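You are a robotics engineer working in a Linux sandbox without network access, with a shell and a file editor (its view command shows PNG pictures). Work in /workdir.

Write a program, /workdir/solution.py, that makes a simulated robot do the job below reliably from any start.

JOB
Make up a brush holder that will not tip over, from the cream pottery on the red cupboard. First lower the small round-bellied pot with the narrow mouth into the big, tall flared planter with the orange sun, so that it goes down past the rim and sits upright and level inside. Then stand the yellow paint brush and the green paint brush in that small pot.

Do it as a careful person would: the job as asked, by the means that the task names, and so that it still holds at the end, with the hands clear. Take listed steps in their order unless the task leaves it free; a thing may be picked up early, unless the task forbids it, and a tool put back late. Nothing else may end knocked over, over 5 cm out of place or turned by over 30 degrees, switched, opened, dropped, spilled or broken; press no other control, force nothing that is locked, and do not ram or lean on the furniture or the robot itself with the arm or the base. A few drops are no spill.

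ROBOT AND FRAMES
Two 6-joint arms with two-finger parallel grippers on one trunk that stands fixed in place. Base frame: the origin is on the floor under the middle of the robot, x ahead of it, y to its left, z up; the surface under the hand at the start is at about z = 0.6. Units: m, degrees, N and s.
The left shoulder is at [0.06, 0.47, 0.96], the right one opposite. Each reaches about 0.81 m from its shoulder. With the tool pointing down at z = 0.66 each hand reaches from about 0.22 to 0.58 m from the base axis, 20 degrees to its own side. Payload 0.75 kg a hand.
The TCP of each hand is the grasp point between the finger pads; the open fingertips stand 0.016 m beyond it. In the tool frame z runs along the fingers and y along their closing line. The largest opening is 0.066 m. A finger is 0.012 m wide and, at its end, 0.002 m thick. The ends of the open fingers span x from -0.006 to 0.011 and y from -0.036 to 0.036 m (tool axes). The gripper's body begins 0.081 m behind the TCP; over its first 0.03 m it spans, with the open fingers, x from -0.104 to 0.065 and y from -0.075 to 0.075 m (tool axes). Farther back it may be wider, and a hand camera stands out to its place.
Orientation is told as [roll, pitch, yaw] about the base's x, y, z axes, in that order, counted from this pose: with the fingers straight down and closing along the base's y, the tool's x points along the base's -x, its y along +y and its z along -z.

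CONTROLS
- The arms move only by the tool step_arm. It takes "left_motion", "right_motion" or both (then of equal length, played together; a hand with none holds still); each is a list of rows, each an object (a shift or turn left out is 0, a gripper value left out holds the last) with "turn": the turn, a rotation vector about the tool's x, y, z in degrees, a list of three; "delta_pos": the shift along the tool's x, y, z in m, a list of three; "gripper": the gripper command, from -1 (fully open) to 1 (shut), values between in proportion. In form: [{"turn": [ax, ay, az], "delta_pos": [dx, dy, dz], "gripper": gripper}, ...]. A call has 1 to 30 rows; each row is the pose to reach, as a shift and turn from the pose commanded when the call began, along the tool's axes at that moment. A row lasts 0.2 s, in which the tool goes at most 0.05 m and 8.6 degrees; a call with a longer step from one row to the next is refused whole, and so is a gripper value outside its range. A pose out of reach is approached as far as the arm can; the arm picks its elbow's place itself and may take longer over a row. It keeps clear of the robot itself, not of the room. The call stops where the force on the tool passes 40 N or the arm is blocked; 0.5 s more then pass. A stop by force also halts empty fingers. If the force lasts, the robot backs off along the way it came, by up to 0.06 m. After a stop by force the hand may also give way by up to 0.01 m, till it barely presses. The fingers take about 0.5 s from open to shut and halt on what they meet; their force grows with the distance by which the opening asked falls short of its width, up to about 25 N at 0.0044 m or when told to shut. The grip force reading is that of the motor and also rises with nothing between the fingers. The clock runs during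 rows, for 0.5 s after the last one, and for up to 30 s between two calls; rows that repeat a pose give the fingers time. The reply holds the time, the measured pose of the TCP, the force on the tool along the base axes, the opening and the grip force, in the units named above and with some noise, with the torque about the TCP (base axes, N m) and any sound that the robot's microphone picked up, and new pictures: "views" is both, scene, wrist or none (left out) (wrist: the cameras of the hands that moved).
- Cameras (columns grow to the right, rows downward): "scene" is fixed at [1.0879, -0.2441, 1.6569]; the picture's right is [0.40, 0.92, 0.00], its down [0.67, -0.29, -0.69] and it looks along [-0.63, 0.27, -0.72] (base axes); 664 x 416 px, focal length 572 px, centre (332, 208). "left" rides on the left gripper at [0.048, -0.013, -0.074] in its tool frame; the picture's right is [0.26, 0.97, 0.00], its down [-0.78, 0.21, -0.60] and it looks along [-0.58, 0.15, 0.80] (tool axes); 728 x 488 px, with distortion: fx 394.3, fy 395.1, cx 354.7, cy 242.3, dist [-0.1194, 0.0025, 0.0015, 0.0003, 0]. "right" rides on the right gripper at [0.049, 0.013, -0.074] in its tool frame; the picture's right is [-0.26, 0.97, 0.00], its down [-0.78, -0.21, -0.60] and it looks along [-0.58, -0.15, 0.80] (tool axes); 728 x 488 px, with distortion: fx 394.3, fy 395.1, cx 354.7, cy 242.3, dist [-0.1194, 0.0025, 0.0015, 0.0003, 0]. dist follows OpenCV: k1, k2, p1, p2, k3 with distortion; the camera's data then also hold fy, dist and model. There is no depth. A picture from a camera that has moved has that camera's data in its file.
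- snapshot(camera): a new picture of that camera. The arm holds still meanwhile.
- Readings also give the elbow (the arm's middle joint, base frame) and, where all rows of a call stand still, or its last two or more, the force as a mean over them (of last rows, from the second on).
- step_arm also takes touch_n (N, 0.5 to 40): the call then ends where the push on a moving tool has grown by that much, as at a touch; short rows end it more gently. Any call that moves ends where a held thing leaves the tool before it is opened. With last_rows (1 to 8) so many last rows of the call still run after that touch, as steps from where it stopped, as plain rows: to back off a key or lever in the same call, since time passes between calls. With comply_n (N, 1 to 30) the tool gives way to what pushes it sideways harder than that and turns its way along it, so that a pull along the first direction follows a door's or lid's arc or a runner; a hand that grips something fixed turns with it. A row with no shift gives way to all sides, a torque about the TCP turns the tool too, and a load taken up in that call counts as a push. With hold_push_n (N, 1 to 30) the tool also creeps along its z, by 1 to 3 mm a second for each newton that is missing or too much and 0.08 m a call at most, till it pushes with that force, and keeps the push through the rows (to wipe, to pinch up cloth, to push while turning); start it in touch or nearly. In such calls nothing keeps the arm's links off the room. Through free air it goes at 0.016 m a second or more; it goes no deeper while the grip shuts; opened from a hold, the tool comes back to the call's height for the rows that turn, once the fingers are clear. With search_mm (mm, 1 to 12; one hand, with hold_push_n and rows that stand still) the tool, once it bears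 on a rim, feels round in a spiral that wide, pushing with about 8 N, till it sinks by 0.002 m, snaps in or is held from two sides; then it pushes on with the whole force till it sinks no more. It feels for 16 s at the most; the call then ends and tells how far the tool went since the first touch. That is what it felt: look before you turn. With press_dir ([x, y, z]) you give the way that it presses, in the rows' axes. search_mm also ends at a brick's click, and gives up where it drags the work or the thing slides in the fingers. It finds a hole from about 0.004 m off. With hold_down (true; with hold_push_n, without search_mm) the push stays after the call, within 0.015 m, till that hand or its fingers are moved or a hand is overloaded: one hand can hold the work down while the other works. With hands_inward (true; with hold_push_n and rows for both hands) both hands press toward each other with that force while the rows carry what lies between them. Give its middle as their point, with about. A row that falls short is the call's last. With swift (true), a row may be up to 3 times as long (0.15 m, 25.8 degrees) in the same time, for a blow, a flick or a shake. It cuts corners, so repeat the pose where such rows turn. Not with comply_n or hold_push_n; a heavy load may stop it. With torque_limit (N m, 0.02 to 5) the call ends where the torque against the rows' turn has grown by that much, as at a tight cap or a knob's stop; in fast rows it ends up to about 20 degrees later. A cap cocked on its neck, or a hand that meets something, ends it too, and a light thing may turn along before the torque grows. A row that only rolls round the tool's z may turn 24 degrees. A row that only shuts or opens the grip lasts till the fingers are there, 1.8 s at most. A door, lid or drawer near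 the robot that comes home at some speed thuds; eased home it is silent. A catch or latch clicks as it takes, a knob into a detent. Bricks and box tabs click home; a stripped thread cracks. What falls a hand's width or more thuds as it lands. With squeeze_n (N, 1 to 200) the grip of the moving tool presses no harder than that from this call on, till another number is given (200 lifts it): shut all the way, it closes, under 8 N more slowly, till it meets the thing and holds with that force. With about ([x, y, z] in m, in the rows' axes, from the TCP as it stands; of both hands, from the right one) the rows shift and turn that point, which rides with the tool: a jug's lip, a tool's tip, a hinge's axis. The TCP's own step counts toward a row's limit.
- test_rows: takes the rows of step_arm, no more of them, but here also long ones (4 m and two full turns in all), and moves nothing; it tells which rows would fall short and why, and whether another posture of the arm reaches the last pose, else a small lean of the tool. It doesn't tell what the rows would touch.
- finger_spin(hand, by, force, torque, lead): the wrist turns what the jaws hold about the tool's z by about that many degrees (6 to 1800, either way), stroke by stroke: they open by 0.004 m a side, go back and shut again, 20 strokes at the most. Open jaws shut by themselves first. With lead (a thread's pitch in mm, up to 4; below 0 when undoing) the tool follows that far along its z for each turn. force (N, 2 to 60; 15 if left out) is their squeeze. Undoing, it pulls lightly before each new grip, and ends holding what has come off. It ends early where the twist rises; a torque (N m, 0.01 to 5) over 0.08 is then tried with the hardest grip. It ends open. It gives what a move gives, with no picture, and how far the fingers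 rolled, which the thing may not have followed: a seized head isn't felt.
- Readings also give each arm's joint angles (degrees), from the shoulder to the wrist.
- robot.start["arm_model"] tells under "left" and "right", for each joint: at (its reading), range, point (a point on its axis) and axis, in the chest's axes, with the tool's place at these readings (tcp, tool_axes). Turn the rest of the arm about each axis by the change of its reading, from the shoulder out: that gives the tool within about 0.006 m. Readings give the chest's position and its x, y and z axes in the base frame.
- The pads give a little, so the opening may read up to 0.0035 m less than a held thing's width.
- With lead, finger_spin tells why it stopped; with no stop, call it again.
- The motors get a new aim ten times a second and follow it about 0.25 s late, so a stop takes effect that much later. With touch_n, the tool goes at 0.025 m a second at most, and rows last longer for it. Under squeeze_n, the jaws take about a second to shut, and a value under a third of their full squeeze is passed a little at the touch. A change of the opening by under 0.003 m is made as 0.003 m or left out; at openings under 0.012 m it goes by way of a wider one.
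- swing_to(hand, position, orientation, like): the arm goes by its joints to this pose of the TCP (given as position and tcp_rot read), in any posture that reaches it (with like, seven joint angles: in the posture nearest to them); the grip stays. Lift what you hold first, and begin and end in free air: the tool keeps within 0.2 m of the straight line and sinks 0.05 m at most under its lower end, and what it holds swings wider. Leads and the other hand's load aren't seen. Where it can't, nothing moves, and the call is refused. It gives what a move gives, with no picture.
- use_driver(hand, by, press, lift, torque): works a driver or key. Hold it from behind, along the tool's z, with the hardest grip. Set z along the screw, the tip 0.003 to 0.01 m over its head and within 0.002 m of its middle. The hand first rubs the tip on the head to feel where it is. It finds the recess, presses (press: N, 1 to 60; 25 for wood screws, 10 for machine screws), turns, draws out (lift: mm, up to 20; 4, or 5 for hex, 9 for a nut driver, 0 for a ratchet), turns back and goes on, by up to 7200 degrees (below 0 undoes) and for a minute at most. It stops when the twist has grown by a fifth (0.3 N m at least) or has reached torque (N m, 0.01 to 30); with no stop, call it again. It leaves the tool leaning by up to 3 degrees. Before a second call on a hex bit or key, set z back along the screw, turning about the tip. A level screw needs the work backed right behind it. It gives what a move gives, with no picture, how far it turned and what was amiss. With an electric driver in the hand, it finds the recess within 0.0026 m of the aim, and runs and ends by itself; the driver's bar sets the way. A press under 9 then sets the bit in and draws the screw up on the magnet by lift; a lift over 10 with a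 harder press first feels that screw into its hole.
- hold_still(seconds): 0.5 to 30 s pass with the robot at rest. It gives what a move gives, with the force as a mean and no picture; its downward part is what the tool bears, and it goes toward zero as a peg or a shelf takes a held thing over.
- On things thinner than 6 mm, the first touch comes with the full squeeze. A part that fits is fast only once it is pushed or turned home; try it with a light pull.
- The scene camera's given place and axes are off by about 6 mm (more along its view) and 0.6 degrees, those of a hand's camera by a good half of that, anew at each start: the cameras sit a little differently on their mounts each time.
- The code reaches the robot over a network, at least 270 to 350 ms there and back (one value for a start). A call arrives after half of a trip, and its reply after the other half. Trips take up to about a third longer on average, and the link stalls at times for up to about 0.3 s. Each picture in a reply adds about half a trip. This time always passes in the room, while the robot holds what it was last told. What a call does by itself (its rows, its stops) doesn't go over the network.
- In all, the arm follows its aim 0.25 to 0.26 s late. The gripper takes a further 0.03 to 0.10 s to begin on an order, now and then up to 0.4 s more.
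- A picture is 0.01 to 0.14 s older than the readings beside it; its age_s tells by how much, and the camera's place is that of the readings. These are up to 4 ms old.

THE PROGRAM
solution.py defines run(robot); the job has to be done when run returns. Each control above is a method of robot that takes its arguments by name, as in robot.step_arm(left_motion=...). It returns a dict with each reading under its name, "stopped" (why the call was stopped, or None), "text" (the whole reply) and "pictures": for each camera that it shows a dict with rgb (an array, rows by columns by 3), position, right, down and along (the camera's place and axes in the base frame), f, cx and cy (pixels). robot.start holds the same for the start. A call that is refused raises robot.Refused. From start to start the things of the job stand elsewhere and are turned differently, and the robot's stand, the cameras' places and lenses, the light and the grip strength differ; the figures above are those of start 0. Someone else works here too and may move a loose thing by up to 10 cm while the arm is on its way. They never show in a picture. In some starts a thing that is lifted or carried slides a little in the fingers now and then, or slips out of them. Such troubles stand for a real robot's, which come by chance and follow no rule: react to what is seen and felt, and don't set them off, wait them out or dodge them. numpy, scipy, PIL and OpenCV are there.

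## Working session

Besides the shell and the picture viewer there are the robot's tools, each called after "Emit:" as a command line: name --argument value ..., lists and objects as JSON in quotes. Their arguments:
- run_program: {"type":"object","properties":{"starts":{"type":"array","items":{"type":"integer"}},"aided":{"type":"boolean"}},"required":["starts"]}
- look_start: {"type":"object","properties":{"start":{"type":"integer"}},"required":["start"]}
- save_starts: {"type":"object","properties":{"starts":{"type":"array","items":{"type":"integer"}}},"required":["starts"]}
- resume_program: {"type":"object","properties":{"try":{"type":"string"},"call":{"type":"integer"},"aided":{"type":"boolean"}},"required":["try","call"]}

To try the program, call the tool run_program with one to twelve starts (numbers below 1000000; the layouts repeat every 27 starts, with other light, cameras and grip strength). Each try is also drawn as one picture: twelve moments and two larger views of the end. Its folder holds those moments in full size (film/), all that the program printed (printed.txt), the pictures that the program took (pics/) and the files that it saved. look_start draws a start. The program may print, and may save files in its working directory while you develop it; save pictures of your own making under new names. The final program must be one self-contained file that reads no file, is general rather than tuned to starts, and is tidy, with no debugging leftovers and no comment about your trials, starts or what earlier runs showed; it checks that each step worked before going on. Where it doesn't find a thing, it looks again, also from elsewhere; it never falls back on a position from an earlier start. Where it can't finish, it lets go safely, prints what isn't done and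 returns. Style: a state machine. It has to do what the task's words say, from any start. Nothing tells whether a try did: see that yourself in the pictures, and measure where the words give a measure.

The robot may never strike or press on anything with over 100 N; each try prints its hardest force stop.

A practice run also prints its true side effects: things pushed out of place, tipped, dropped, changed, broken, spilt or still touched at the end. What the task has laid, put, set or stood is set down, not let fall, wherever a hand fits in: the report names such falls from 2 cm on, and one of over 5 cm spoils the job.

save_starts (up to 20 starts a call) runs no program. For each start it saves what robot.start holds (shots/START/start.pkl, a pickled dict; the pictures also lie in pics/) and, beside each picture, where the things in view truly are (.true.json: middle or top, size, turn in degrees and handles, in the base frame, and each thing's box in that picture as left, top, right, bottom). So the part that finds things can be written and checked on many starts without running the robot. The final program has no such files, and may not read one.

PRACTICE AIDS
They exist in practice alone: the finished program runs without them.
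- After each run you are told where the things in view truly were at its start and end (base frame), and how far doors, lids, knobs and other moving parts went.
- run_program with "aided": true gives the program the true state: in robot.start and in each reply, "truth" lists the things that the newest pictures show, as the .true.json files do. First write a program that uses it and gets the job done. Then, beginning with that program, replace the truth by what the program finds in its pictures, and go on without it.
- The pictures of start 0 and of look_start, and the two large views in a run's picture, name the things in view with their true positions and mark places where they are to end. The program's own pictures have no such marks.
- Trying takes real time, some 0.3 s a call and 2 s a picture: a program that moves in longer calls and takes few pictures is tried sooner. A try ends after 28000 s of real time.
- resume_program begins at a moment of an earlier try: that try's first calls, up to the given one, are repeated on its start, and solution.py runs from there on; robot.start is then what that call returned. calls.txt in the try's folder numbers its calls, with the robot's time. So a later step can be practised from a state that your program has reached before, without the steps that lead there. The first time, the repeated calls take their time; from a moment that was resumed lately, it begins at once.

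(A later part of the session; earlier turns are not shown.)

```bash
cd /workdir && cat src/g_plan.py src/h_arm.py
```

```text
# ---------------------------------------------------------------- choice of hand, grip and place

POT_OPEN, POT_LOOSE, BRUSH_OPEN = 0.034, 0.018, 0.032
POT_LEAN = 19 * DEG                # how the pot's wall leans in at the rim
TIP_CORNERS = np.array([[0.0076, 0, 0.0175], [-0.0021, 0, 0.0168]])
RELAY_COST = 2.5
SLIDES = (0.022, 0.036)            # how far the planter may be slid to make room

# `relay` is where the thing is to rest on the top if it cannot go straight to its goal.
Plan = namedtuple("Plan", "hand thing grip spin relay cost push", defaults=[False])


def spun(angle):
    return Pose(np.zeros(3), axis_rot(2, angle))


def backed(poses, distance):
    return poses.shifted(-distance * poses.axis)


def is_pottery(thing):
    return isinstance(thing, Vessel)


def lies_flat(thing):
    return not is_pottery(thing) and thing.inside is None


def lies_tipped(thing):
    return is_pottery(thing) and thing.on_top and is_tipped(thing.pose)


def opening(thing):
    if is_pottery(thing):
        return POT_LOOSE if thing.inside else POT_OPEN
    return BRUSH_OPEN


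def grips(thing):
    """Tool poses in the thing's frame with their costs, and whether each will do for the last step."""
    if is_pottery(thing):
        widest = 49 if lies_tipped(thing) else 28
        pitch, side = grid(np.arange(-widest, widest + 1, 7) * DEG, [0, np.pi])
        lean = POT_LEAN if thing.name == "pot" else -10 * DEG
        R = axis_rot(1, np.pi - lean) @ axis_rot(2, side + np.pi / 2) @ axis_rot(1, pitch)
        depth = 0.003 - 0.007 * ramp(np.abs(pitch), 28 * DEG, 49 * DEG)      # a slanted finger would ride on the rim
        p = np.c_[thing.radii[-1] - WALL / 2 + depth * np.sin(lean), 0 * depth, thing.height - depth]
        return Pose(p, R), (pitch / (25 * DEG)) ** 2, np.abs(pitch) < 30 * DEG
    station, pitch, flip = grid([0.03, 0.055, 0.08, 0.105, 0.122, 0.14], np.arange(-35, 36, 10) * DEG, [0, np.pi])
    R = axis_rot(1, np.pi / 2 + pitch) @ axis_rot(2, flip + np.pi)
    depth = (TIP_CORNERS @ np.swapaxes(R, 1, 2))[..., 0]
    overlap = 2 * Brush.RADIUS if thing.inside else Brush.RADIUS
    along = (depth.max(1) - overlap - 0.003 * R[:, 0, 0]) / R[:, 0, 2]
    held = np.stack([np.full_like(along, 0.003), 0 * along, along], -1)
    poses = Pose(station[:, None] * UP - (R @ held[..., None])[..., 0], R)
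    costs = ((station - 0.118) / 0.07) ** 2 + (pitch / (38 * DEG)) ** 4 + 0.2 * (flip > 0)
    return poses, costs, (station > 0.1) & (flip == 0)


def spins(thing, step=10):
    """Turns about the thing's own axis that leave it as it is, and what they cost."""
    if is_pottery(thing):
        angles = np.arange(0, 360, step) * DEG
        return angles, 0 * angles
    if thing.inside and step <= 10:
        angles = np.arange(-105, 106, 15) * DEG
        return angles, (angles / (70 * DEG)) ** 2
    angles = np.array([0, -10, 10, -19, 19, -27, 27, -34, 34] if step <= 10 else [0, -12, 12]) * DEG
    return angles, (angles / (16 * DEG)) ** 2 + (angles / (28 * DEG)) ** 10


def resting(thing, pose):
    """The pose of a thing at rest, with a brush's spin set to zero."""
    return pose if is_pottery(thing) else pointing(pose.p, pose.axis)


def hover(thing, tools):
    """Where the open hand waits above a grip."""
    return tools.shifted(way_up(tools)) if lies_flat(thing) else backed(tools, 0.055)


def way_up(tools):
    """The shift that takes the hand off the top: straight up or, close to the beam, out from under it."""
    return 0.055 * UP + ramp(tools.p[..., :1], BEAM_FRONT + 0.08, BEAM_FRONT + 0.04) * [0.04, 0, -0.027]


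def top_stages(thing, tools):
    touch = (thing, "top")
    return [(tools, opening(thing), None, touch), (hover(thing, tools), opening(thing), None, ()),
            (tools.shifted(0.55 * way_up(tools)), 0.008, None, touch)]


def goal_vessel(world, thing):
    return world.things["planter" if is_pottery(thing) else "pot"]


def goal_poses(world, thing):
    """Poses in which the thing may be let go at the end, and what they cost."""
    vessel = goal_vessel(world, thing)
    floor = world.where(vessel).p + FLOOR * UP
    if is_pottery(thing):
        angles, costs = spins(thing)
        return Pose(floor, axis_rot(2, angles)), costs
    toward, lean, aside, spin = grid(np.arange(0, 360, 15) * DEG, np.array([12, 22, 30]) * DEG, [0, -0.012, 0.012],
                                     np.arange(-120, 121, 30) * DEG)
    ahead = np.sqrt((vessel.mouth - 0.011) ** 2 - aside ** 2) - (vessel.height - FLOOR) * np.tan(lean)
    foot = ahead[:, None] * heading(toward) + aside[:, None] * heading(toward + np.pi / 2) + 0.004 * UP
    poses = Pose(floor + foot, axis_rot(2, toward) @ axis_rot(1, lean) @ axis_rot(2, spin + np.pi))
    costs = 0.3 * ((lean - 19 * DEG) / (12 * DEG)) ** 2 + 0.15 * (aside != 0)
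    if any(isinstance(t, Brush) and t.inside for t in world.things.values()):
        return poses, costs
    keep = aside == 0              # the first brush had better lean away from where the hands come from
    return poses[keep], (costs + 1.5 * ramp(np.abs(spin), 90 * DEG, 20 * DEG))[keep]


def goal_rise(world, thing, poses):
    """The shift from goal poses to where the thing waits over the vessel's middle, clear of the planter."""
    return (world.where(goal_vessel(world, thing)).p - poses.p) * [1, 1, 0] + 0.125 * UP


def goal_costs(space, thing, poses, grip):
    """Cost of each goal pose with each grip, as grips by poses. Plans keep a margin that a held thing may use up."""
    spare = 0.003 * (thing.hand is not None)
    tools, rise = poses[None] @ grip[:, None], goal_rise(space.world, thing, poses)
    if is_pottery(thing):
        return space.cost([(tools, POT_LOOSE, None, ()), (tools.shifted(rise), 0.006, None, ()),
                           (backed(tools, 0.03), POT_LOOSE, None, ())], least=-0.001 - spare)
    costs = space.cost([(tools, BRUSH_OPEN, None, ()), (tools.shifted(rise), 0.008, None, ()),
                        (tools.shifted(0.2 * rise), 0.008, None, ()), (tools.shifted(0.45 * rise), 0.008, None, ()),
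                        (backed(tools, 0.06), BRUSH_OPEN, None, ())], least=0.002 - spare)
    shaft = np.concatenate([poses.shifted(k * rise).apply(thing.spheres()[0]) for k in np.arange(0, 0.9, 0.06)], 1)
    for other, into in space.things:
        if not is_pottery(other):
            costs += 2 * ramp(other.gap(shaft @ into.R.T + into.p).min(1) - Brush.RADIUS, 0.008, -0.004)
    return costs


def footprint(thing, poses):
    if is_pottery(thing):
        return poses.apply(np.vstack([thing.rings[5, ::4], [0, 0, 0]]))
    return poses.apply(np.array([(0, y, s) for s in np.arange(0, 0.181, 0.02) for y in (-0.012, 0.012)]))


def room_on_top(world, thing, poses):
    """How far the thing, standing in each of these poses, is from the top's edges and the other things."""
    points = footprint(thing, poses)
    room = world.inset(points).min(1)
    for other in world.things.values():
        if other.known and other.on_top and other is not thing:
            if is_pottery(other):
                gap = length((points - world.middle(other))[..., :2]) - other.radius
            else:
                gap = other.gap(world.where(other).inv().apply(points * [1, 1, 0] + TOP * UP))
            room = np.minimum(room, gap.min(1))
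    return room


def free_spots(world, thing):
    """Poses on the bare top in which the thing can be set down for another grip, and what they cost."""
    spots, here = top_points(0.025).reshape(-1, 3), world.middle(thing)
    spots = spots[(world.inset(spots) > 0.03) & (length((spots - here)[:, :2]) < 0.45)]
    if is_pottery(thing):
        poses, margin = Pose(spots, np.eye(3)), 0.012
    else:
        i, angle = grid(np.arange(len(spots)), np.arange(0, 360, 30) * DEG)
        poses, margin = lying(spots[i], angle), 0.008
    points, room = footprint(thing, poses), room_on_top(world, thing, poses)
    covered_by_it = (length((points - here)[..., :2]) < 0.06) & thing.on_top
    keep = (room > margin) & (world.is_bare(points) | covered_by_it).all(1)
    return poses[keep], ramp(room[keep], margin + 0.025, margin)


def top_costs(space, thing, poses, grip, step=10):
    """Cost of each grip with each spin for a thing that rests in these poses, as poses by grips by spins."""
    angles, costs = spins(thing, step)
    tools = poses[:, None, None] @ spun(angles)[None, None] @ grip[None, :, None]
    return space.cost(top_stages(thing, tools), -0.001 if thing.inside else 0.002) + costs


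def pick_costs(world, thing, hand, avoid=()):
    """Cost of taking the thing where it is, as grips by spins. `avoid` lists (hand, tool pose) that failed."""
    grip, grip_costs, _ = grips(thing)
    here = resting(thing, world.where(thing))
    costs = top_costs(Space(world, hand, other_arm=False), thing, here[None], grip)[0] + grip_costs[:, None]
    tools = here @ spun(spins(thing)[0])[None] @ grip[:, None]
    for tried in (pose for tried_hand, pose in avoid if tried_hand == hand):
        costs += 2 * ramp(length(tools.p - tried.p) / 0.04 + length(tools.R - tried.R).sum(-1) / 1.5, 1, 0)
    return costs


def finish_costs(world, thing, hand):
    """Cost of bringing the thing to its goal with each grip."""
    grip, _, final = grips(thing)
    goals, extra = goal_poses(world, thing)
    costs = np.full(len(final), np.inf)
    costs[final] = (goal_costs(Space(world, hand, thing, other_arm=False), thing, goals, grip[final]) + extra).min(1)
    return costs


def choose_plan(world, thing, avoid=(), misfits=()):
    """The cheapest way to get a thing to its goal, if need be by setting it down on the way.

    `misfits` lists the pushes that were made and the plans whose grip turned out not to suit the goal.
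    """
    (grip, grip_costs, _), angles = grips(thing), spins(thing)[0]
    picks = {hand: pick_costs(world, thing, hand, avoid) for hand in HANDS}
    finish = {hand: finish_costs(world, thing, hand) for hand in HANDS}
    for plan in misfits:
        finish[plan.hand] += 2 * (length(grip.R - plan.grip.R).sum(-1) < 0.01)
    plans = []
    for hand in HANDS:
        total = picks[hand] + finish[hand][:, None]
        g, s = np.unravel_index(total.argmin(), total.shape)
        plans.append(Plan(hand, thing, grip[g], angles[s], None, total[g, s]))
    if min(plan.cost for plan in plans) > RELAY_COST + 1:
        spots, spot_costs = free_spots(world, thing)
        spaces = {hand: Space(world, hand, without=thing, other_arm=False) for hand in HANDS}
        onward = np.full(len(spot_costs), np.inf)
        for hand in HANDS:
            good = cheapest(finish[hand] + grip_costs, 6)
            costs = top_costs(spaces[hand], thing, spots, grip[good], 20).min(2) + (finish[hand] + grip_costs)[good]
            onward = np.minimum(onward, costs.min(1, initial=np.inf))
        near = cheapest(onward + spot_costs, 400)
        for hand in HANDS:
            good = cheapest(picks[hand].min(1), 24)
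            total = top_costs(spaces[hand], thing, spots[near], grip[good], 20).min(2) + picks[hand].min(1)[good] \
                + (onward + spot_costs)[near, None] + RELAY_COST
            if total.size:
                i, g = np.unravel_index(total.argmin(), total.shape)
                plans.append(Plan(hand, thing, grip[good[g]], angles[picks[hand][good[g]].argmin()],
                                  spots[near[i]], total[i, g]))
    if lies_tipped(thing):
        plans.append(choose_push(world, 3 * sum(plan.push for plan in misfits)))
    return best_plan(plans)


def hardship(world, things):
    """How hard it is to pick up the things and to bring the first to its goal, with the best hand for each."""
    costs = [min(pick_costs(world, thing, hand).min() for hand in HANDS) for thing in things]
    costs.append(min((finish_costs(world, things[0], hand) + grips(things[0])[1]).min() for hand in HANDS))
    return np.minimum(costs, 15).sum()


def choose_slide(world, things, moved):
    """A plan that slides the planter a little, if that makes it much easier to deal with the things."""
    planter = world.things["planter"]
    (grip, grip_costs, _), angles, here = grips(planter), spins(planter)[0], world.where(planter)
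    ways, distances = grid(np.arange(0, 360, 30) * DEG, SLIDES)
    shifts = distances[:, None] * heading(ways)
    spots = here.shifted(shifts)
    leading = spots.p[:, None] + planter.radii[0] * heading(ways[:, None] + np.linspace(-1, 1, 9))
    extra = 40 * distances + 3 * (1 - world.is_bare(leading).mean(1))
    extra[(room_on_top(world, planter, spots) < 0) | (length(shifts + moved) > SLIDES[-1] + 0.002)] = np.inf
    offsets = angles - ways[:, None]
    extra = (extra[:, None] + 8 * np.sin(offsets) ** 2 + (np.cos(offsets) < 0))[:, None] + grip_costs[:, None]
    load = [planter] + world.contents(planter)
    best = Plan(None, planter, None, None, None, hardship(world, things) - 1)
    starts = {hand: top_costs(Space(world, hand, other_arm=False), planter, here[None], grip)[0] for hand in HANDS}
    for i in np.flatnonzero(np.isfinite(extra).any((1, 2))):
        poses = [t.pose for t in load]
        for thing in load:
            thing.pose = thing.pose.shifted(shifts[i])
        after = hardship(world, things)
        for hand in HANDS:
            there = top_costs(Space(world, hand, other_arm=False), planter, spots[i][None], grip)[0]
            costs = after + extra[i] + (starts[hand] + there) / 2
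            g, s = np.unravel_index(costs.argmin(), costs.shape)
            if costs[g, s] < best.cost:
                best = Plan(hand, planter, grip[g], angles[s], spots[i], costs[g, s])
        for thing, pose in zip(load, poses):
            thing.pose = pose
    return best if best.hand else None


def righting_stroke(pose):
    """For a pot on its side: the way of a push on the top of its rim, and where the pot then stands.

    The fingers rise faster than the rim, so that their friction lifts it instead of holding it down.
    """
    ahead = heading(bearing(pose.axis))
    pivot = pose.apply(np.array([[0.03, 0, 0]]))[0] * [1, 1, 0] + TOP * UP
    angles = np.array([tilt(pose), 52 * DEG, 26 * DEG]) - 39 * DEG
    rim = 0.103 * np.c_[np.sin(angles), np.cos(angles)]
    way = pivot + (rim + [[0.026, -0.009], [0.008, 0.003], [0.006, 0.004]]) @ [ahead, UP]
    return way, Pose(pivot - 0.03 * ahead, np.eye(3))


def choose_push(world, handicap):
    """A plan that tips the fallen pot back onto its base with the fingertips, or None."""
    pot, pose = world.things["pot"], world.where(world.things["pot"])
    way, upright = righting_stroke(pose)
    room = room_on_top(world, pot, upright[None])[0]
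    if world.inset(upright.p) < 0.035 or room < -0.028:
        return None
    pitch, roll, flip = grid(np.arange(-27, 37, 9) * DEG, np.arange(-24, 25, 8) * DEG, [0, np.pi])
    R = axis_rot(2, bearing(pose.axis)) @ axis_rot(1, np.pi + pitch) @ axis_rot(0, roll) @ axis_rot(2, flip)
    tools, plans = Pose(way[0], R), []
    extra = ((pitch - 9 * DEG) / (24 * DEG)) ** 2 + (roll / (16 * DEG)) ** 2 + 10 * ramp(room, -0.008, -0.028) + handicap
    for hand in HANDS:
        costs = extra + Space(world, hand, other_arm=False).cost(top_stages(pot, tools))
        costs += Space(world, hand, pot, other_arm=False).cost([(Pose(p, R), POT_OPEN, None, ()) for p in way])
        plans += [Plan(hand, pot, pose.inv() @ tools[i], 0, upright, costs[i], True) for i in cheapest(costs, 1)]
    return best_plan(plans)


def best_plan(plans):
    return min((plan for plan in plans if plan and np.isfinite(plan.cost)), key=lambda plan: plan.cost, default=None)


def cheapest(costs, count):
    order = np.argsort(costs)[:count]
    return order[np.isfinite(costs[order])]


def choose_view(world, hand, targets, steep=False, avoid=()):
    """A posture from which the hand's camera sees the target points, not from the places in `avoid`, or None."""
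    random, count = world.random, 4000
    space, centre = Space(world, hand), targets.mean(0)
    size = length(targets - centre).max()
    slant = np.sqrt(random.uniform(0, 1, count)) * (30 if steep else 50) * DEG
    R = axis_rot(2, random.uniform(-np.pi, np.pi, count)) @ axis_rot(1, np.pi - slant) \
        @ axis_rot(2, random.uniform(-np.pi, np.pi, count))
    distance = random.uniform(0.16, 0.34, count) + size
    cameras = Pose(centre - distance[:, None] * R[..., 2], R @ axis_rot(0, -10 * DEG))
    q = inverse(hand, cameras @ world.mounts[hand].inv())
    keep = np.flatnonzero(space.slack(q).min(1) > 4 * DEG)[:500]
    keep = keep[space.clearance(q[keep], FULL_OPEN) > 0.04]
    costs = slant[keep] / 0.5 + distance[keep] / 0.25 + length((q[keep] - world.joints(hand)) * REACH) / 0.35
    for eye in avoid:
        costs += 3 * ramp(length(cameras.p[keep] - eye), 0.12, 0.03)
    best = [(cost + 4 * world.hidden(targets, cameras.p[i]).mean(), i)
            for cost, i in sorted(zip(costs, keep))[:40]]
    return q[min(best)[1]] if best else None


def choose_park(world, hand, eye):
    """A posture over the beam that leaves the top to the other arm and to the scene camera at `eye`."""
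    side, space = 1 if hand == "left" else -1, Space(world, hand)
    waist, shoulder, elbow = grid(np.arange(-90, 91, 15) * DEG, np.array([-60, -45, -30]) * DEG,
                                  np.array([25, 40, 55]) * DEG)
    q = np.stack([waist, shoulder, elbow, 0 * waist, np.minimum(80 * DEG - shoulder - elbow, 100 * DEG), 0 * waist], -1)
    points, radii = arm_spheres(hand, q, FULL_OPEN)
    costs = length((q - world.joints(hand)) * REACH) - 4 * np.minimum((side * points[..., 1]).min(1), 0.3)
    for thing in world.things.values():
        if thing.known:
            ray = unit(world.where(thing).p - eye)
            miss = length(np.cross(points - eye, ray)) - radii
            costs += (0.3 if thing.name in ("bowl", "cup") else 1) * ramp(miss.min(1), 0.06, 0)
    costs[space.clearance(q, FULL_OPEN) < 0.04] = np.inf
    return [q[i] for i in cheapest(costs, 4)]


# ---------------------------------------------------------------- moving an arm

class Setback(Exception):
    """A step did not go as planned."""


class Arm:
    """Moves one arm along joint paths and makes up for the lag that friction leaves in its joints."""

    def __init__(self, robot, world, hand):
        self.robot, self.world, self.hand = robot, world, hand
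        self.command = world.readings[hand].q
        self.way = np.zeros(6)              # the way that each joint last went
        self.learned = np.zeros((2, 6))     # further lag when going up and going down

    @property
    def width(self):
        return self.world.readings[self.hand].width

    @property
    def tool(self):
        return self.world.tool(self.hand)

    def lag(self, q, way):
        """The reading less the command, once the joints have come to rest after going these ways."""
        reach = length((forward(self.hand, q)[1] - SHOULDER[self.hand])[:2])
        rising = np.array([-0.12, -0.3, -0.7, -0.15, 0.55, -0.1]) * DEG + self.learned[0]
        falling = np.array([0.14, 0.2 + 3.2 * reach, 0.1, 0.1, 0.8, 0.25]) * DEG + self.learned[1]
        return np.where(way > 0, rising, np.where(way < 0, falling, 0))

    def send(self, commands, width=None, **options):
        """Plays rows that pass through these joint commands; returns the last reply."""
        for first in range(0, len(commands), 30):
            batch = np.array(commands[first:first + 30])
            steps = tool_at(self.hand, self.command).inv() @ tool_at(self.hand, batch)
            rows = [{"delta_pos": p.tolist(), "turn": turn.tolist()} for p, turn in zip(steps.p, rotvec(steps.R) / DEG)]
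            if width is not None:
                rows[0]["gripper"] = float(np.clip(1 - 2 * width / FULL_OPEN, -1, 1))
            try:
                reply = self.robot.step_arm(**{self.hand + "_motion": rows}, **options)
            except self.robot.Refused as refusal:
                raise Setback(f"a move was refused ({refusal})")
            self.note(reply)
            self.command = batch[-1]
            if reply["stopped"] or "as far as the arm can" in reply["text"]:
                self.resync()
            if reply["stopped"]:
                raise Setback(f"the {self.hand} arm {reply['stopped']}")
        return reply

    def note(self, reply):
        for hand in HANDS:
            self.world.note_reading(hand, read_arm(hand, reply))

    def resync(self):
        """Rows count from the commanded pose; where that is not known, sets it to where the arm is."""
        reading = self.world.readings[self.hand]
        self.command, self.way = reading.q - [0, 0.4 * DEG, 0, 0, 0, 0], np.zeros(6)
        pose = tool_at(self.hand, self.command)
        angles = Rotation.from_matrix(pose.R @ DOWN_POSE).as_euler("xyz", degrees=True)
        try:
            self.note(self.robot.swing_to(hand=self.hand, position=pose.p.tolist(), orientation=angles.tolist(),
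                                          like=list(reading.angles)))
        except self.robot.Refused:
            self.command = reading.q

    def rest(self, width=None, rows=1, **options):
        return self.send([self.command] * rows, width, **options)

    def follow(self, legs, step=0.04, width=None, free=True, **options):
        """Goes through legs of true joint vectors, `step` metres a row, with a short halt after each."""
        start = here = self.world.readings[self.hand].q
        last, commands, travel = self.command, [], np.zeros(6)
        for leg in legs:
            corners = [last]
            for there in self.world.motor_joints(self.hand, np.array(leg)):
                change = there - here
                way = np.where(np.abs(change) > 0.06 * DEG, np.sign(change), self.way)
                travel = np.where(way == self.way, travel, 0) + np.abs(change)
                corners += [here - self.lag(here, way), there - self.lag(there, way)]
                here, self.way = there, way
            corners = list(np.minimum(corners, Q_STOP))
            fine = np.vstack([np.linspace(a, b, int(np.abs(b - a).max() / (0.3 * DEG)) + 2)[:-1]
                              for a, b in zip(corners, corners[1:])] + corners[-1:])
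            tools = tool_at(self.hand, fine)
            turns = length(rotvec((tools[:-1].inv() @ tools[1:]).R))
            need = np.maximum(length(np.diff(tools.p, axis=0)) / step, turns / min(7 * DEG, 5 * step))
            clock = np.r_[0, np.cumsum(np.maximum(need, np.abs(np.diff(fine, axis=0)).max(1) / (9 * DEG)) + 1e-9)]
            ticks = np.linspace(0, clock[-1], int(clock[-1]) + 2)[1:]
            last = corners[-1]
            commands += list(np.stack([np.interp(ticks, clock, column) for column in fine.T], -1)) + [last]
        self.send(commands, width, **options)
        if free:
            q = self.world.readings[self.hand].q
            surprise = np.clip(q - here, -2 * DEG, 2 * DEG) * np.where(travel > 0.5 * DEG, 0.8, 0.5)
            self.learned += surprise * np.where([self.way >= 0, self.way <= 0], 1, 0.4)

    def line(self, goal, step=0.015, width=None, free=True, **options):
        """Goes straight to a true tool pose."""
        start = self.tool
        count = int(length(goal.p - start.p) / 0.015 + length(rotvec(goal.R @ start.R.T)) / (5 * DEG)) + 1
        q = inverse(self.hand, start.toward(goal, np.arange(1, count + 1) / count))
        here = self.world.joints(self.hand)
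        slack = Space(self.world, self.hand, other_arm=False).slack
        allowed = np.minimum(slack(here), 0) - np.array([10, 2, 10, 15, 7, 5]) * DEG
        if not (slack(q) > allowed).all() or np.abs(np.diff(np.vstack([here, q]), axis=0)).max() > 40 * DEG:
            raise Setback(f"a straight move is out of the {self.hand} arm's reach")
        self.follow([q], step, width, free, **options)

    def trim(self, goal, within=0.0035):
        """Closes what is left of the gap to a true tool pose."""
        for _ in range(2):
            if length(goal.p - self.tool.p) + 0.06 * length(rotvec(goal.R @ self.tool.R.T)) < within:
                return
            self.line(goal)

    def travel(self, goal, width=None, load=None):
        """Goes through free air to a true joint vector; tells whether there was a path."""
        space = Space(self.world, self.hand)
        path = space.path(self.world.joints(self.hand), goal, max(self.width, width or 0), load)
        if path is not None:
            self.follow([[q] for q in path], 0.02 if load else 0.04, width)
        return path is not None
```

```bash
cd /workdir && cat src/f_space.py src/z_dev.py
```

```text
# ---------------------------------------------------------------- free space and paths

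Q_LOW = np.array([-150, -90, -62, -150, 14, -168]) * DEG
Q_HIGH = np.array([150, 69, 78, 150, 118, 168]) * DEG
Q_STOP = np.array([179, 69.8, 90, 179, 127, 179]) * DEG
REACH = np.array([0.5, 0.5, 0.4, 0.2, 0.25, 0.12])   # about how far the hand goes for a radian of each joint
TIP_SPHERES, FINGER_SPHERES = 4, 16
CLUTTER = 0.015                    # height of flat things, such as keys, that may lie on the top


def hand_spheres(hand, width):
    """Spheres that fill the gripper in the tool's frame: fingertips first, then fingers, then the rest."""
    finger = [(0.003, 0.002, 0.012, 0.005), (0.002, 0.004, 0.002, 0.007),
              (0.006, 0.008, -0.012, 0.008), (-0.006, 0.008, -0.012, 0.008),
              (0.013, 0.010, -0.028, 0.010), (-0.013, 0.010, -0.028, 0.010),
              (0.018, 0.011, -0.046, 0.012), (-0.018, 0.011, -0.046, 0.012),
              (0.012, 0.016, -0.068, 0.016), (-0.012, 0.016, -0.068, 0.016)]
    rows = [(x, side * (width / 2 + y), z, r) for x, y, z, r in finger for side in (1, -1)]
    rows += [(x, y, -0.093, 0.016) for x in (-0.015, 0.015) for y in (-0.061, -0.03, 0, 0.03, 0.061)]
    rows += [(-0.083, 0, -0.108, 0.031), (-0.045, 0, -0.115, 0.02),
             (0.053, -0.013 if hand == "left" else 0.013, -0.081, 0.014),
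             (0, 0, -0.125, 0.035), (0, 0, -0.16, 0.04), (0, 0, -0.2, 0.042)]
    rows = np.array(rows)
    return rows[:, :3], rows[:, 3]


def arm_spheres(hand, q, width):
    elbow, wrist, tool = forward(hand, q)
    centres, radii = hand_spheres(hand, width)
    f, g = np.linspace(0, 0.83, 6)[:, None], np.array([0.5, 0.75])[:, None]
    fore = elbow[..., None, :] * (1 - f) + wrist[..., None, :] * f
    upper = SHOULDER[hand] * (1 - g) + elbow[..., None, :] * g
    return (np.concatenate([tool.apply(centres), fore, upper], -2),
            np.r_[radii, 0.05, 0.045, 0.04, 0.035, 0.035, 0.04, 0.05, 0.05])


def corner_gap(a, b):
    """Distance from a solid quadrant, given the distances beyond its two faces."""
    return np.hypot(np.maximum(a, 0), np.maximum(b, 0)) + np.minimum(np.maximum(a, b), 0)


class Space:
    """What one arm must keep clear of, as the world is estimated now."""

    def __init__(self, world, hand, without=None, other_arm=True):
        self.world, self.hand = world, hand
        self.things = [(t, world.where(t).inv()) for t in world.things.values()
                       if t.known and t.hand is None and t is not without]
        self.offsets = world.x[world.at[hand, "joints"]]
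        self.other = None
        if other_arm:
            other = other_hand(hand)
            centres, radii = arm_spheres(other, world.joints(other), world.readings[other].width)
            keep = np.r_[0:FINGER_SPHERES:3, FINGER_SPHERES:len(radii)]
            self.other = centres[keep], radii[keep] + 0.015

    def slack(self, q):
        """How far joint vectors are from the nearest limit; NaN counts as beyond it."""
        motor = np.nan_to_num(q - self.offsets, nan=9)
        return np.minimum(motor - Q_LOW, Q_HIGH - motor)

    def clearance(self, q, width, load=None, touch=()):
        """Least gap for each joint vector. The fingers may meet what is in `touch`; `load` is (thing, pose)."""
        points, radii = arm_spheres(self.hand, q, width)
        links = np.arange(len(radii) - 8, len(radii))
        if load:
            centres, sizes = load[0].spheres()
            points = np.concatenate([points, (tool_at(self.hand, q) @ load[1]).apply(centres)], -2)
            radii = np.r_[radii, sizes]
        x, y, z = np.moveaxis(points, -1, 0)
        gap = z - TOP
        gap[..., FINGER_SPHERES:links[-1]] -= CLUTTER
        if "top" in touch:
            gap[..., :TIP_SPHERES] = 1
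        beam = corner_gap(x - BEAM_FRONT, np.maximum(BEAM_Z[0] - z, z - BEAM_Z[1]))
        gap = np.minimum(gap, np.maximum(beam, np.abs(y) - BEAM_SIDE))
        tower = corner_gap(np.hypot(x - SHOULDER["left"][0], np.abs(y) - SHOULDER["left"][1]) - 0.09, z - 1.0)
        tower[..., links] = 1
        gap = np.minimum(gap, tower)
        if self.world.back:
            depth = self.world.back[1] - points @ self.world.back[0] - 0.015
            gap = np.minimum(gap, np.minimum(corner_gap(depth, SHELF_Z[0] - z), depth + WALL_GAP))
        for thing, into in self.things:
            apart = thing.gap(points @ into.R.T + into.p)
            if thing in touch:
                apart[..., :FINGER_SPHERES] = 1
            gap = np.minimum(gap, apart)
        if self.other:
            centres, sizes = self.other
            squares = (points ** 2).sum(-1)[..., None] - 2 * points @ centres.T + (centres ** 2).sum(-1)
            gap = np.minimum(gap, (np.sqrt(np.maximum(squares, 0)) - sizes).min(-1))
        return (gap - radii).min(-1)

    def cost(self, stages, least=0.002):
        """Cost of passing through stages (poses, width, load, touch) of one shape; inf where it cannot be done."""
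        shape = stages[0][0].shape
        index, total, first = np.arange(int(np.prod(shape))), 0, None
        joints = []
        for poses, *_ in stages:
            q = inverse(self.hand, Pose(poses.p.reshape(-1, 3)[index], poses.R.reshape(-1, 3, 3)[index]))
            slack = self.slack(q)
            first = q if first is None else first
            keep = (slack.min(-1) > 0) & (np.abs(q - first).max(-1) < 50 * DEG)
            total = np.maximum(total, (ramp(slack, np.array([8, 6, 14, 40, 16, 20]) * DEG, 0) ** 2).sum(-1))[keep]
            index, first, joints = index[keep], first[keep], [j[keep] for j in joints + [q]]
        tight = np.ones(len(index))
        for q, (_, *rest) in zip(joints, stages):
            live = np.flatnonzero(tight > least)
            for part in np.array_split(live, len(live) // 3000 + 1):
                tight[part] = np.minimum(tight[part], self.clearance(q[part], *rest))
        costs = np.full(int(np.prod(shape)), np.inf)
        costs[index] = np.where(tight > least, total + 3 * ramp(tight, 0.022, 0) ** 2, np.inf)
        return costs.reshape(shape)

    def hazard(self, q, load):
        """How much harm it would do to lose the load at these joint vectors: high up, near an edge, over pottery."""
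        thing, pose = load[0], tool_at(self.hand, q) @ load[1]
        middle = pose.p + pose.axis * thing.height / 2
        harm = ((middle[..., 2] - TOP) / 0.12) ** 2 + 5 * ramp(self.world.inset(middle), 0.1, 0)
        for other, into in self.things:
            if isinstance(other, Vessel) and other.on_top:
                harm += 2 * ramp(length((middle @ into.R.T + into.p)[..., :2]) - other.radius, 0.06, 0)
        return harm + (15 * (1 - pose.axis[..., 2]) if isinstance(thing, Vessel) else 0)

    def waypoints(self, start, goal, spread):
        """Random joint vectors near the way between two others, drawn both by the joints and by the tool's pose."""
        random, count = self.world.random, 300
        shares = np.clip(random.uniform(-0.3, 1.3, (3, count, 1)), 0, 1)
        noise = spread * random.uniform(0.1, 1, (count, 1)) * random.standard_normal((count, 6))
        by_joints = start + shares[0] * (goal - start) + (noise * [18, 18, 18, 10, 18, 10] - [0, 7 * spread, 0, 0, 0, 0]) * DEG
        a, b = tool_at(self.hand, start), tool_at(self.hand, goal)
        places = a.p + (b.p - a.p) * np.concatenate([shares[0], shares[0], shares[1]], 1) + 0.07 * noise[:, :3]
        by_tool = inverse(self.hand, Pose(places, a.toward(b, (shares[0] + shares[2])[:, 0] / 2).R))
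        return random.permutation(np.vstack([by_joints, by_tool]))

    def path(self, start, goal, width, load=None):
        """Joint vectors that lead from start to goal through free air, or None."""
        ends = np.array([start, goal])
        tips, gaps = tool_at(self.hand, ends).p, self.clearance(ends, width, load)

        def free(q):
            away = length(tool_at(self.hand, q).p[:, None] - tips)
            return self.clearance(q, width, load) > np.minimum((gaps - 0.003 + 0.2 * away).min(1), 0.025)

        def passable(a, b):
            steps = int(np.abs((b - a) * REACH).sum() / 0.012) + 2
            return free(np.linspace(a, b, steps)).all()

        def best_route(nodes):
            nodes = nodes[self.slack(nodes).min(1) > 0]
            nodes = np.vstack([ends, nodes[free(nodes)][:160]])
            costs = length((nodes[:, None] - nodes) * REACH)
            if load:
                harm = self.hazard(nodes, load)
                costs *= 0.3 + (harm[:, None] + harm + 4 * self.hazard((nodes[:, None] + nodes) / 2, load)) / 6
            route = lazy_route(costs + 0.06, lambda i, j: passable(nodes[i], nodes[j]))
            return None if route is None else nodes[route[1:]]

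        if not load and passable(start, goal):
            return ends[1:]
        for spread in (0.5, 1, 1.6):
            route = best_route(self.waypoints(start, goal, spread))
            if route is not None:
                break
        for spread in (5 * DEG, 2.5 * DEG):
            if load and route is not None and len(route) > 1:
                near = np.tile(route[:-1], (80, 1))
                near[len(route) - 1:] += spread * self.world.random.standard_normal(near[len(route) - 1:].shape)
                better = best_route(near)
                route = route if better is None else better
        return route


def lazy_route(costs, passable):
    """The cheapest route from node 0 to node 1, or None; only edges that it would use are tested."""
    checked = set()
    for _ in range(300):
        before = dijkstra(costs, indices=1, return_predecessors=True)[1]
        if before[0] < 0:
            break
        route = [0]
        while route[-1] != 1:
            route.append(before[route[-1]])
        blocked = next((edge for edge in zip(route, route[1:]) if edge not in checked and not passable(*edge)), None)
        if blocked is None:
            return route
        checked.update(zip(route, route[1:route.index(blocked[1])]))
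        costs[blocked] = costs[blocked[::-1]] = 0
    return None


# ================= dev only
import pickle as _pk, time as _tm, traceback as _tb
np.set_printoptions(suppress=True, linewidth=200, precision=1)
_LOG, _N, _STATES = [], [0], []
_TR = open("trace.txt", "w")
def _t(*a):
    print(*a, file=_TR, flush=True)
class _Rec:
    def __init__(s, r): s.r = r; s.Refused = r.Refused; s.start = r.start; _LOG.append(("start", {}, r.start))
    def __getattr__(s, n):
        def f(**k):
            o = getattr(s.r, n)(**k); _LOG.append((n, k, o)); return o
        return f
def _overlay(world, view, rgb):
    im = (255 * (rgb[:, :, ::-1] / 255.) ** .75).astype('u1').copy()
    things = [t for t in world.things.values() if t.known]
    if view.camera != 'scene': things.append(world.fingers[view.camera])
    for thing, f, u, ok, scale, J in world.gather(view, things, world.x):
        for p, o in zip(u, ok):
            if o: cv2.circle(im, (int(round(p[0] * 8)), int(round(p[1] * 8))), 8 if len(u) > 2 else 20, (255, 255, 0) if thing.name in ('pot', 'yellow') else (255, 0, 255) if thing.name == 'green' else (0, 255, 0), -1 if len(u) > 2 else 1, cv2.LINE_AA, 3)
    return im
def _pose(w, t):
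    if not t.known: return t.name[:3] + "?"
    P = w.where(t); c = P.p if is_pottery(t) else P.p + .09 * P.axis
    s = t.name[:3] + ("*" if t.hand else "@" if t.inside else "") + str(np.round(1e3 * c).astype(int).tolist()).replace(" ", "")
    tilt = np.degrees(np.arccos(np.clip(P.axis[2], -1, 1)))
    return s + ("t%.0f" % tilt if is_pottery(t) and 30 > tilt > .5 else "t%.0fy%.0f" % (tilt, np.degrees(bearing(P.axis))) if tilt >= 30 else "" if is_pottery(t) else "t%.0fy%.0f" % (tilt, np.degrees(np.arctan2(P.axis[1], P.axis[0]))))
_vi = View.__init__
def _vinit(s, camera, picture, readings): _vi(s, camera, picture, readings); s.rgb = picture["rgb"]
View.__init__ = _vinit
_ob = observe
def observe(world, view, *a, **k):
    _STATES.append(dict(call=len(_LOG) - 1, camera=view.camera, x=world.x.copy(), P=world.P.astype("f8"), readings={h: (r.q, r.pose.p, r.pose.R, r.width, r.angles) for h, r in world.readings.items()}, mounts={h: (m.p, m.R) for h, m in world.mounts.items()}, back=world.back, bare=world.bare.copy(),
        things={n: (t.pose.p, t.pose.R, t.hand, t.inside and t.inside.name) for n, t in world.things.items() if t.known}))
    _ob(world, view, *a, **k); m = view.matched; n = _N[0]; _N[0] += 1
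    im = _overlay(world, view, view.rgb); cv2.putText(im, f"{n} c{len(_LOG) - 1}", (5, 25), 0, .7, (0, 255, 255), 2)
    cv2.imwrite(f"v{n:03d}.jpg", im)
    _t(f"  v{n} {view.camera[0]}", *[_pose(world, t) for t in world.things.values() if t.name not in ("bowl", "cup")], *[f"{k[:3]}{a}/{b}" for k, (a, b) in m.items() if k not in ("bowl", "cup")])
    return m
_lb = locate_brush
def locate_brush(world, views, brush, vessel):
    r = _lb(world, views, brush, vessel)
    _t("   locate", _pose(world, brush), brush.inside and brush.inside.name, r, np.array([100 * brush_scores(world, v, brush, world.where(brush)[None])[0] for v in views]).astype(int) if brush.known else "")
    return r
def _truth():
    o = next((o for _, _, o in _LOG[::-1] if o.get("pictures")), {})
    tr = o.get("truth") or []
    tr = tr.get("things", []) if isinstance(tr, dict) else tr
    out = []
    for t in tr:
        n = {"sun pinch pot": "pot", "sun planter": "pla", "paint brush": "br"}.get(t.get("name"))
        if n and "centre" in t: out.append(n + str(np.round(1e3 * np.array(t["centre"])).astype(int).tolist()).replace(" ", "") + "t%.0fy%.0f" % (t.get("tilt", 0), t.get("yaw", 0)))
    if out: _t("     TRUE", *sorted(set(out)))
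_ti = Job.take_in
def _take_in(s, pictures):
    r = _ti(s, pictures); _truth(); return r
Job.take_in = _take_in
INJECT = {}   #INJ
_RNG = []
_se = Arm.send
def _send(s, commands, width=None, **o):
    th = next((t for t in s.world.things.values() if t.hand == s.hand), None)
    if not _RNG: _RNG.append(np.random.default_rng(int(abs(s.world.readings["left"].q.sum()) * 1e6)))
    if th is None or _STATE[0] != "carry" or len(commands) < 9 or INJECT.get(th.name, 0) <= 0: return _se(s, commands, width, **o)
    INJECT[th.name] -= 1
    k = int(len(commands) * _RNG[0].uniform(*INJECT.get("range", (.1, .95))))
    if "z" in INJECT:
        z = (tool_at(s.hand, np.array(commands)) @ s.world.local(th)).p[:, 2]
        if z.max() < INJECT["z"]: INJECT[th.name] += 1; return _se(s, commands, width, **o)
        k = min(int(np.argmax(z > INJECT["z"])) + int(_RNG[0].integers(0, INJECT.get("late", 3))), len(commands) - 2)
    a = max(k - 24, 0)
    if a: _se(s, commands[:a], width, **o)
    batch = np.array(commands[a:k + 4])
    steps = tool_at(s.hand, s.command).inv() @ tool_at(s.hand, batch)
    rows = [{"delta_pos": p.tolist(), "turn": turn.tolist()} for p, turn in zip(steps.p, rotvec(steps.R) / DEG)]
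    rows[k - a]["gripper"] = 0.5
    r = s.robot.step_arm(**{s.hand + "_motion": rows}); s.note(r); s.command = batch[-1]
    if r["stopped"]: s.resync()
    P = s.world.where(th); _t("  INJECTED", th.name, k, "of", len(commands), 1e3 * (P.p + P.axis * th.height / 2), "t%.0f" % np.degrees(tilt(P)))
    _se(s, [s.command] * 2, 0)
    raise Setback("injected drop of " + th.name)
Arm.send = _send
_STATE = [None]
_fo = Arm.follow
def _follow(s, legs, *a, **k):
    try: _fo(s, legs, *a, **k)
    finally:
        g = tool_at(s.hand, np.array(legs[-1][-1])); o = _LOG[-1][2]
        _t(f"    c{len(_LOG) - 1} {s.hand[0]} legs{len(legs)} err", 1e3 * (s.tool.p - g.p), "%.1fdeg" % np.degrees(length(rotvec(s.tool.R @ g.R.T))), "q", np.round(np.degrees(s.world.readings[s.hand].q)).astype(int), "F", np.array(o.get(s.hand + "_contact_force", 0)), "w%.1f" % (1e3 * s.width), o.get("stopped") or "")
Arm.follow = _follow
def _wrap(name):
    f = getattr(Job, name)
    def g(s, *a, **k):
        _STATE[0] = name
        _t(name, "" if s.wanted is None else s.wanted.name, "t=%.0f" % next((o["clock"] for _, _, o in _LOG[::-1] if "clock" in o), 0), "w", *["%.1f" % (1e3 * x.width) for x in s.arms.values()])
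        try: r = f(s, *a, **k)
        except Setback as e: _t("SETBACK", e); raise
        if name == "inspect" and INJECT.get("stop") and s.is_done(s.pot): return s.report
        if name == "decide" and r == s.approach and s.plan.push: _t("  plan", s.plan.hand, "pot push lean%.0f" % np.degrees(np.arcsin(-s.grip_pose().axis @ heading(bearing(s.world.where(s.pot).axis)))), "cost%.1f" % s.plan.cost)
        elif name == "decide" and r == s.approach:
            p = s.plan; g = p.grip
            _t("  plan", p.hand, p.thing.name, "g%.0f" % np.degrees(np.arcsin(g.R[1, 2])) if is_pottery(p.thing) else "s%.0f p%.0f%s" % (1e3 * g.apply(np.array([[.003, 0, .013]]))[0, 2], np.degrees(np.arcsin(-g.R[2, 2])), "f" if g.R[2, 0] < 0 else ""), "spin%.0f" % np.degrees(p.spin), "cost%.1f" % p.cost, None if p.relay is None else 1e3 * p.relay.p)
        return r
    setattr(Job, name, g)
for _n in ("survey decide search examine push approach grasp slide lift carry lower release inspect recover finish give_up").split():
    if hasattr(Job, _n): _wrap(_n)
_run = run
def run(robot):
    try: _run(_Rec(robot))
    except Exception:
        _t(_tb.format_exc()); print(_tb.format_exc()[-600:])
    finally:
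        for _, _, o in _LOG:
            for p in o.get("pictures", {}).values():
                p["rgb"] = cv2.imencode(".png", p["rgb"])[1] if p["rgb"].ndim == 3 else p["rgb"]
        _pk.dump(_LOG, open("log.pkl", "wb")); _pk.dump(_STATES, open("states.pkl", "wb"))
```

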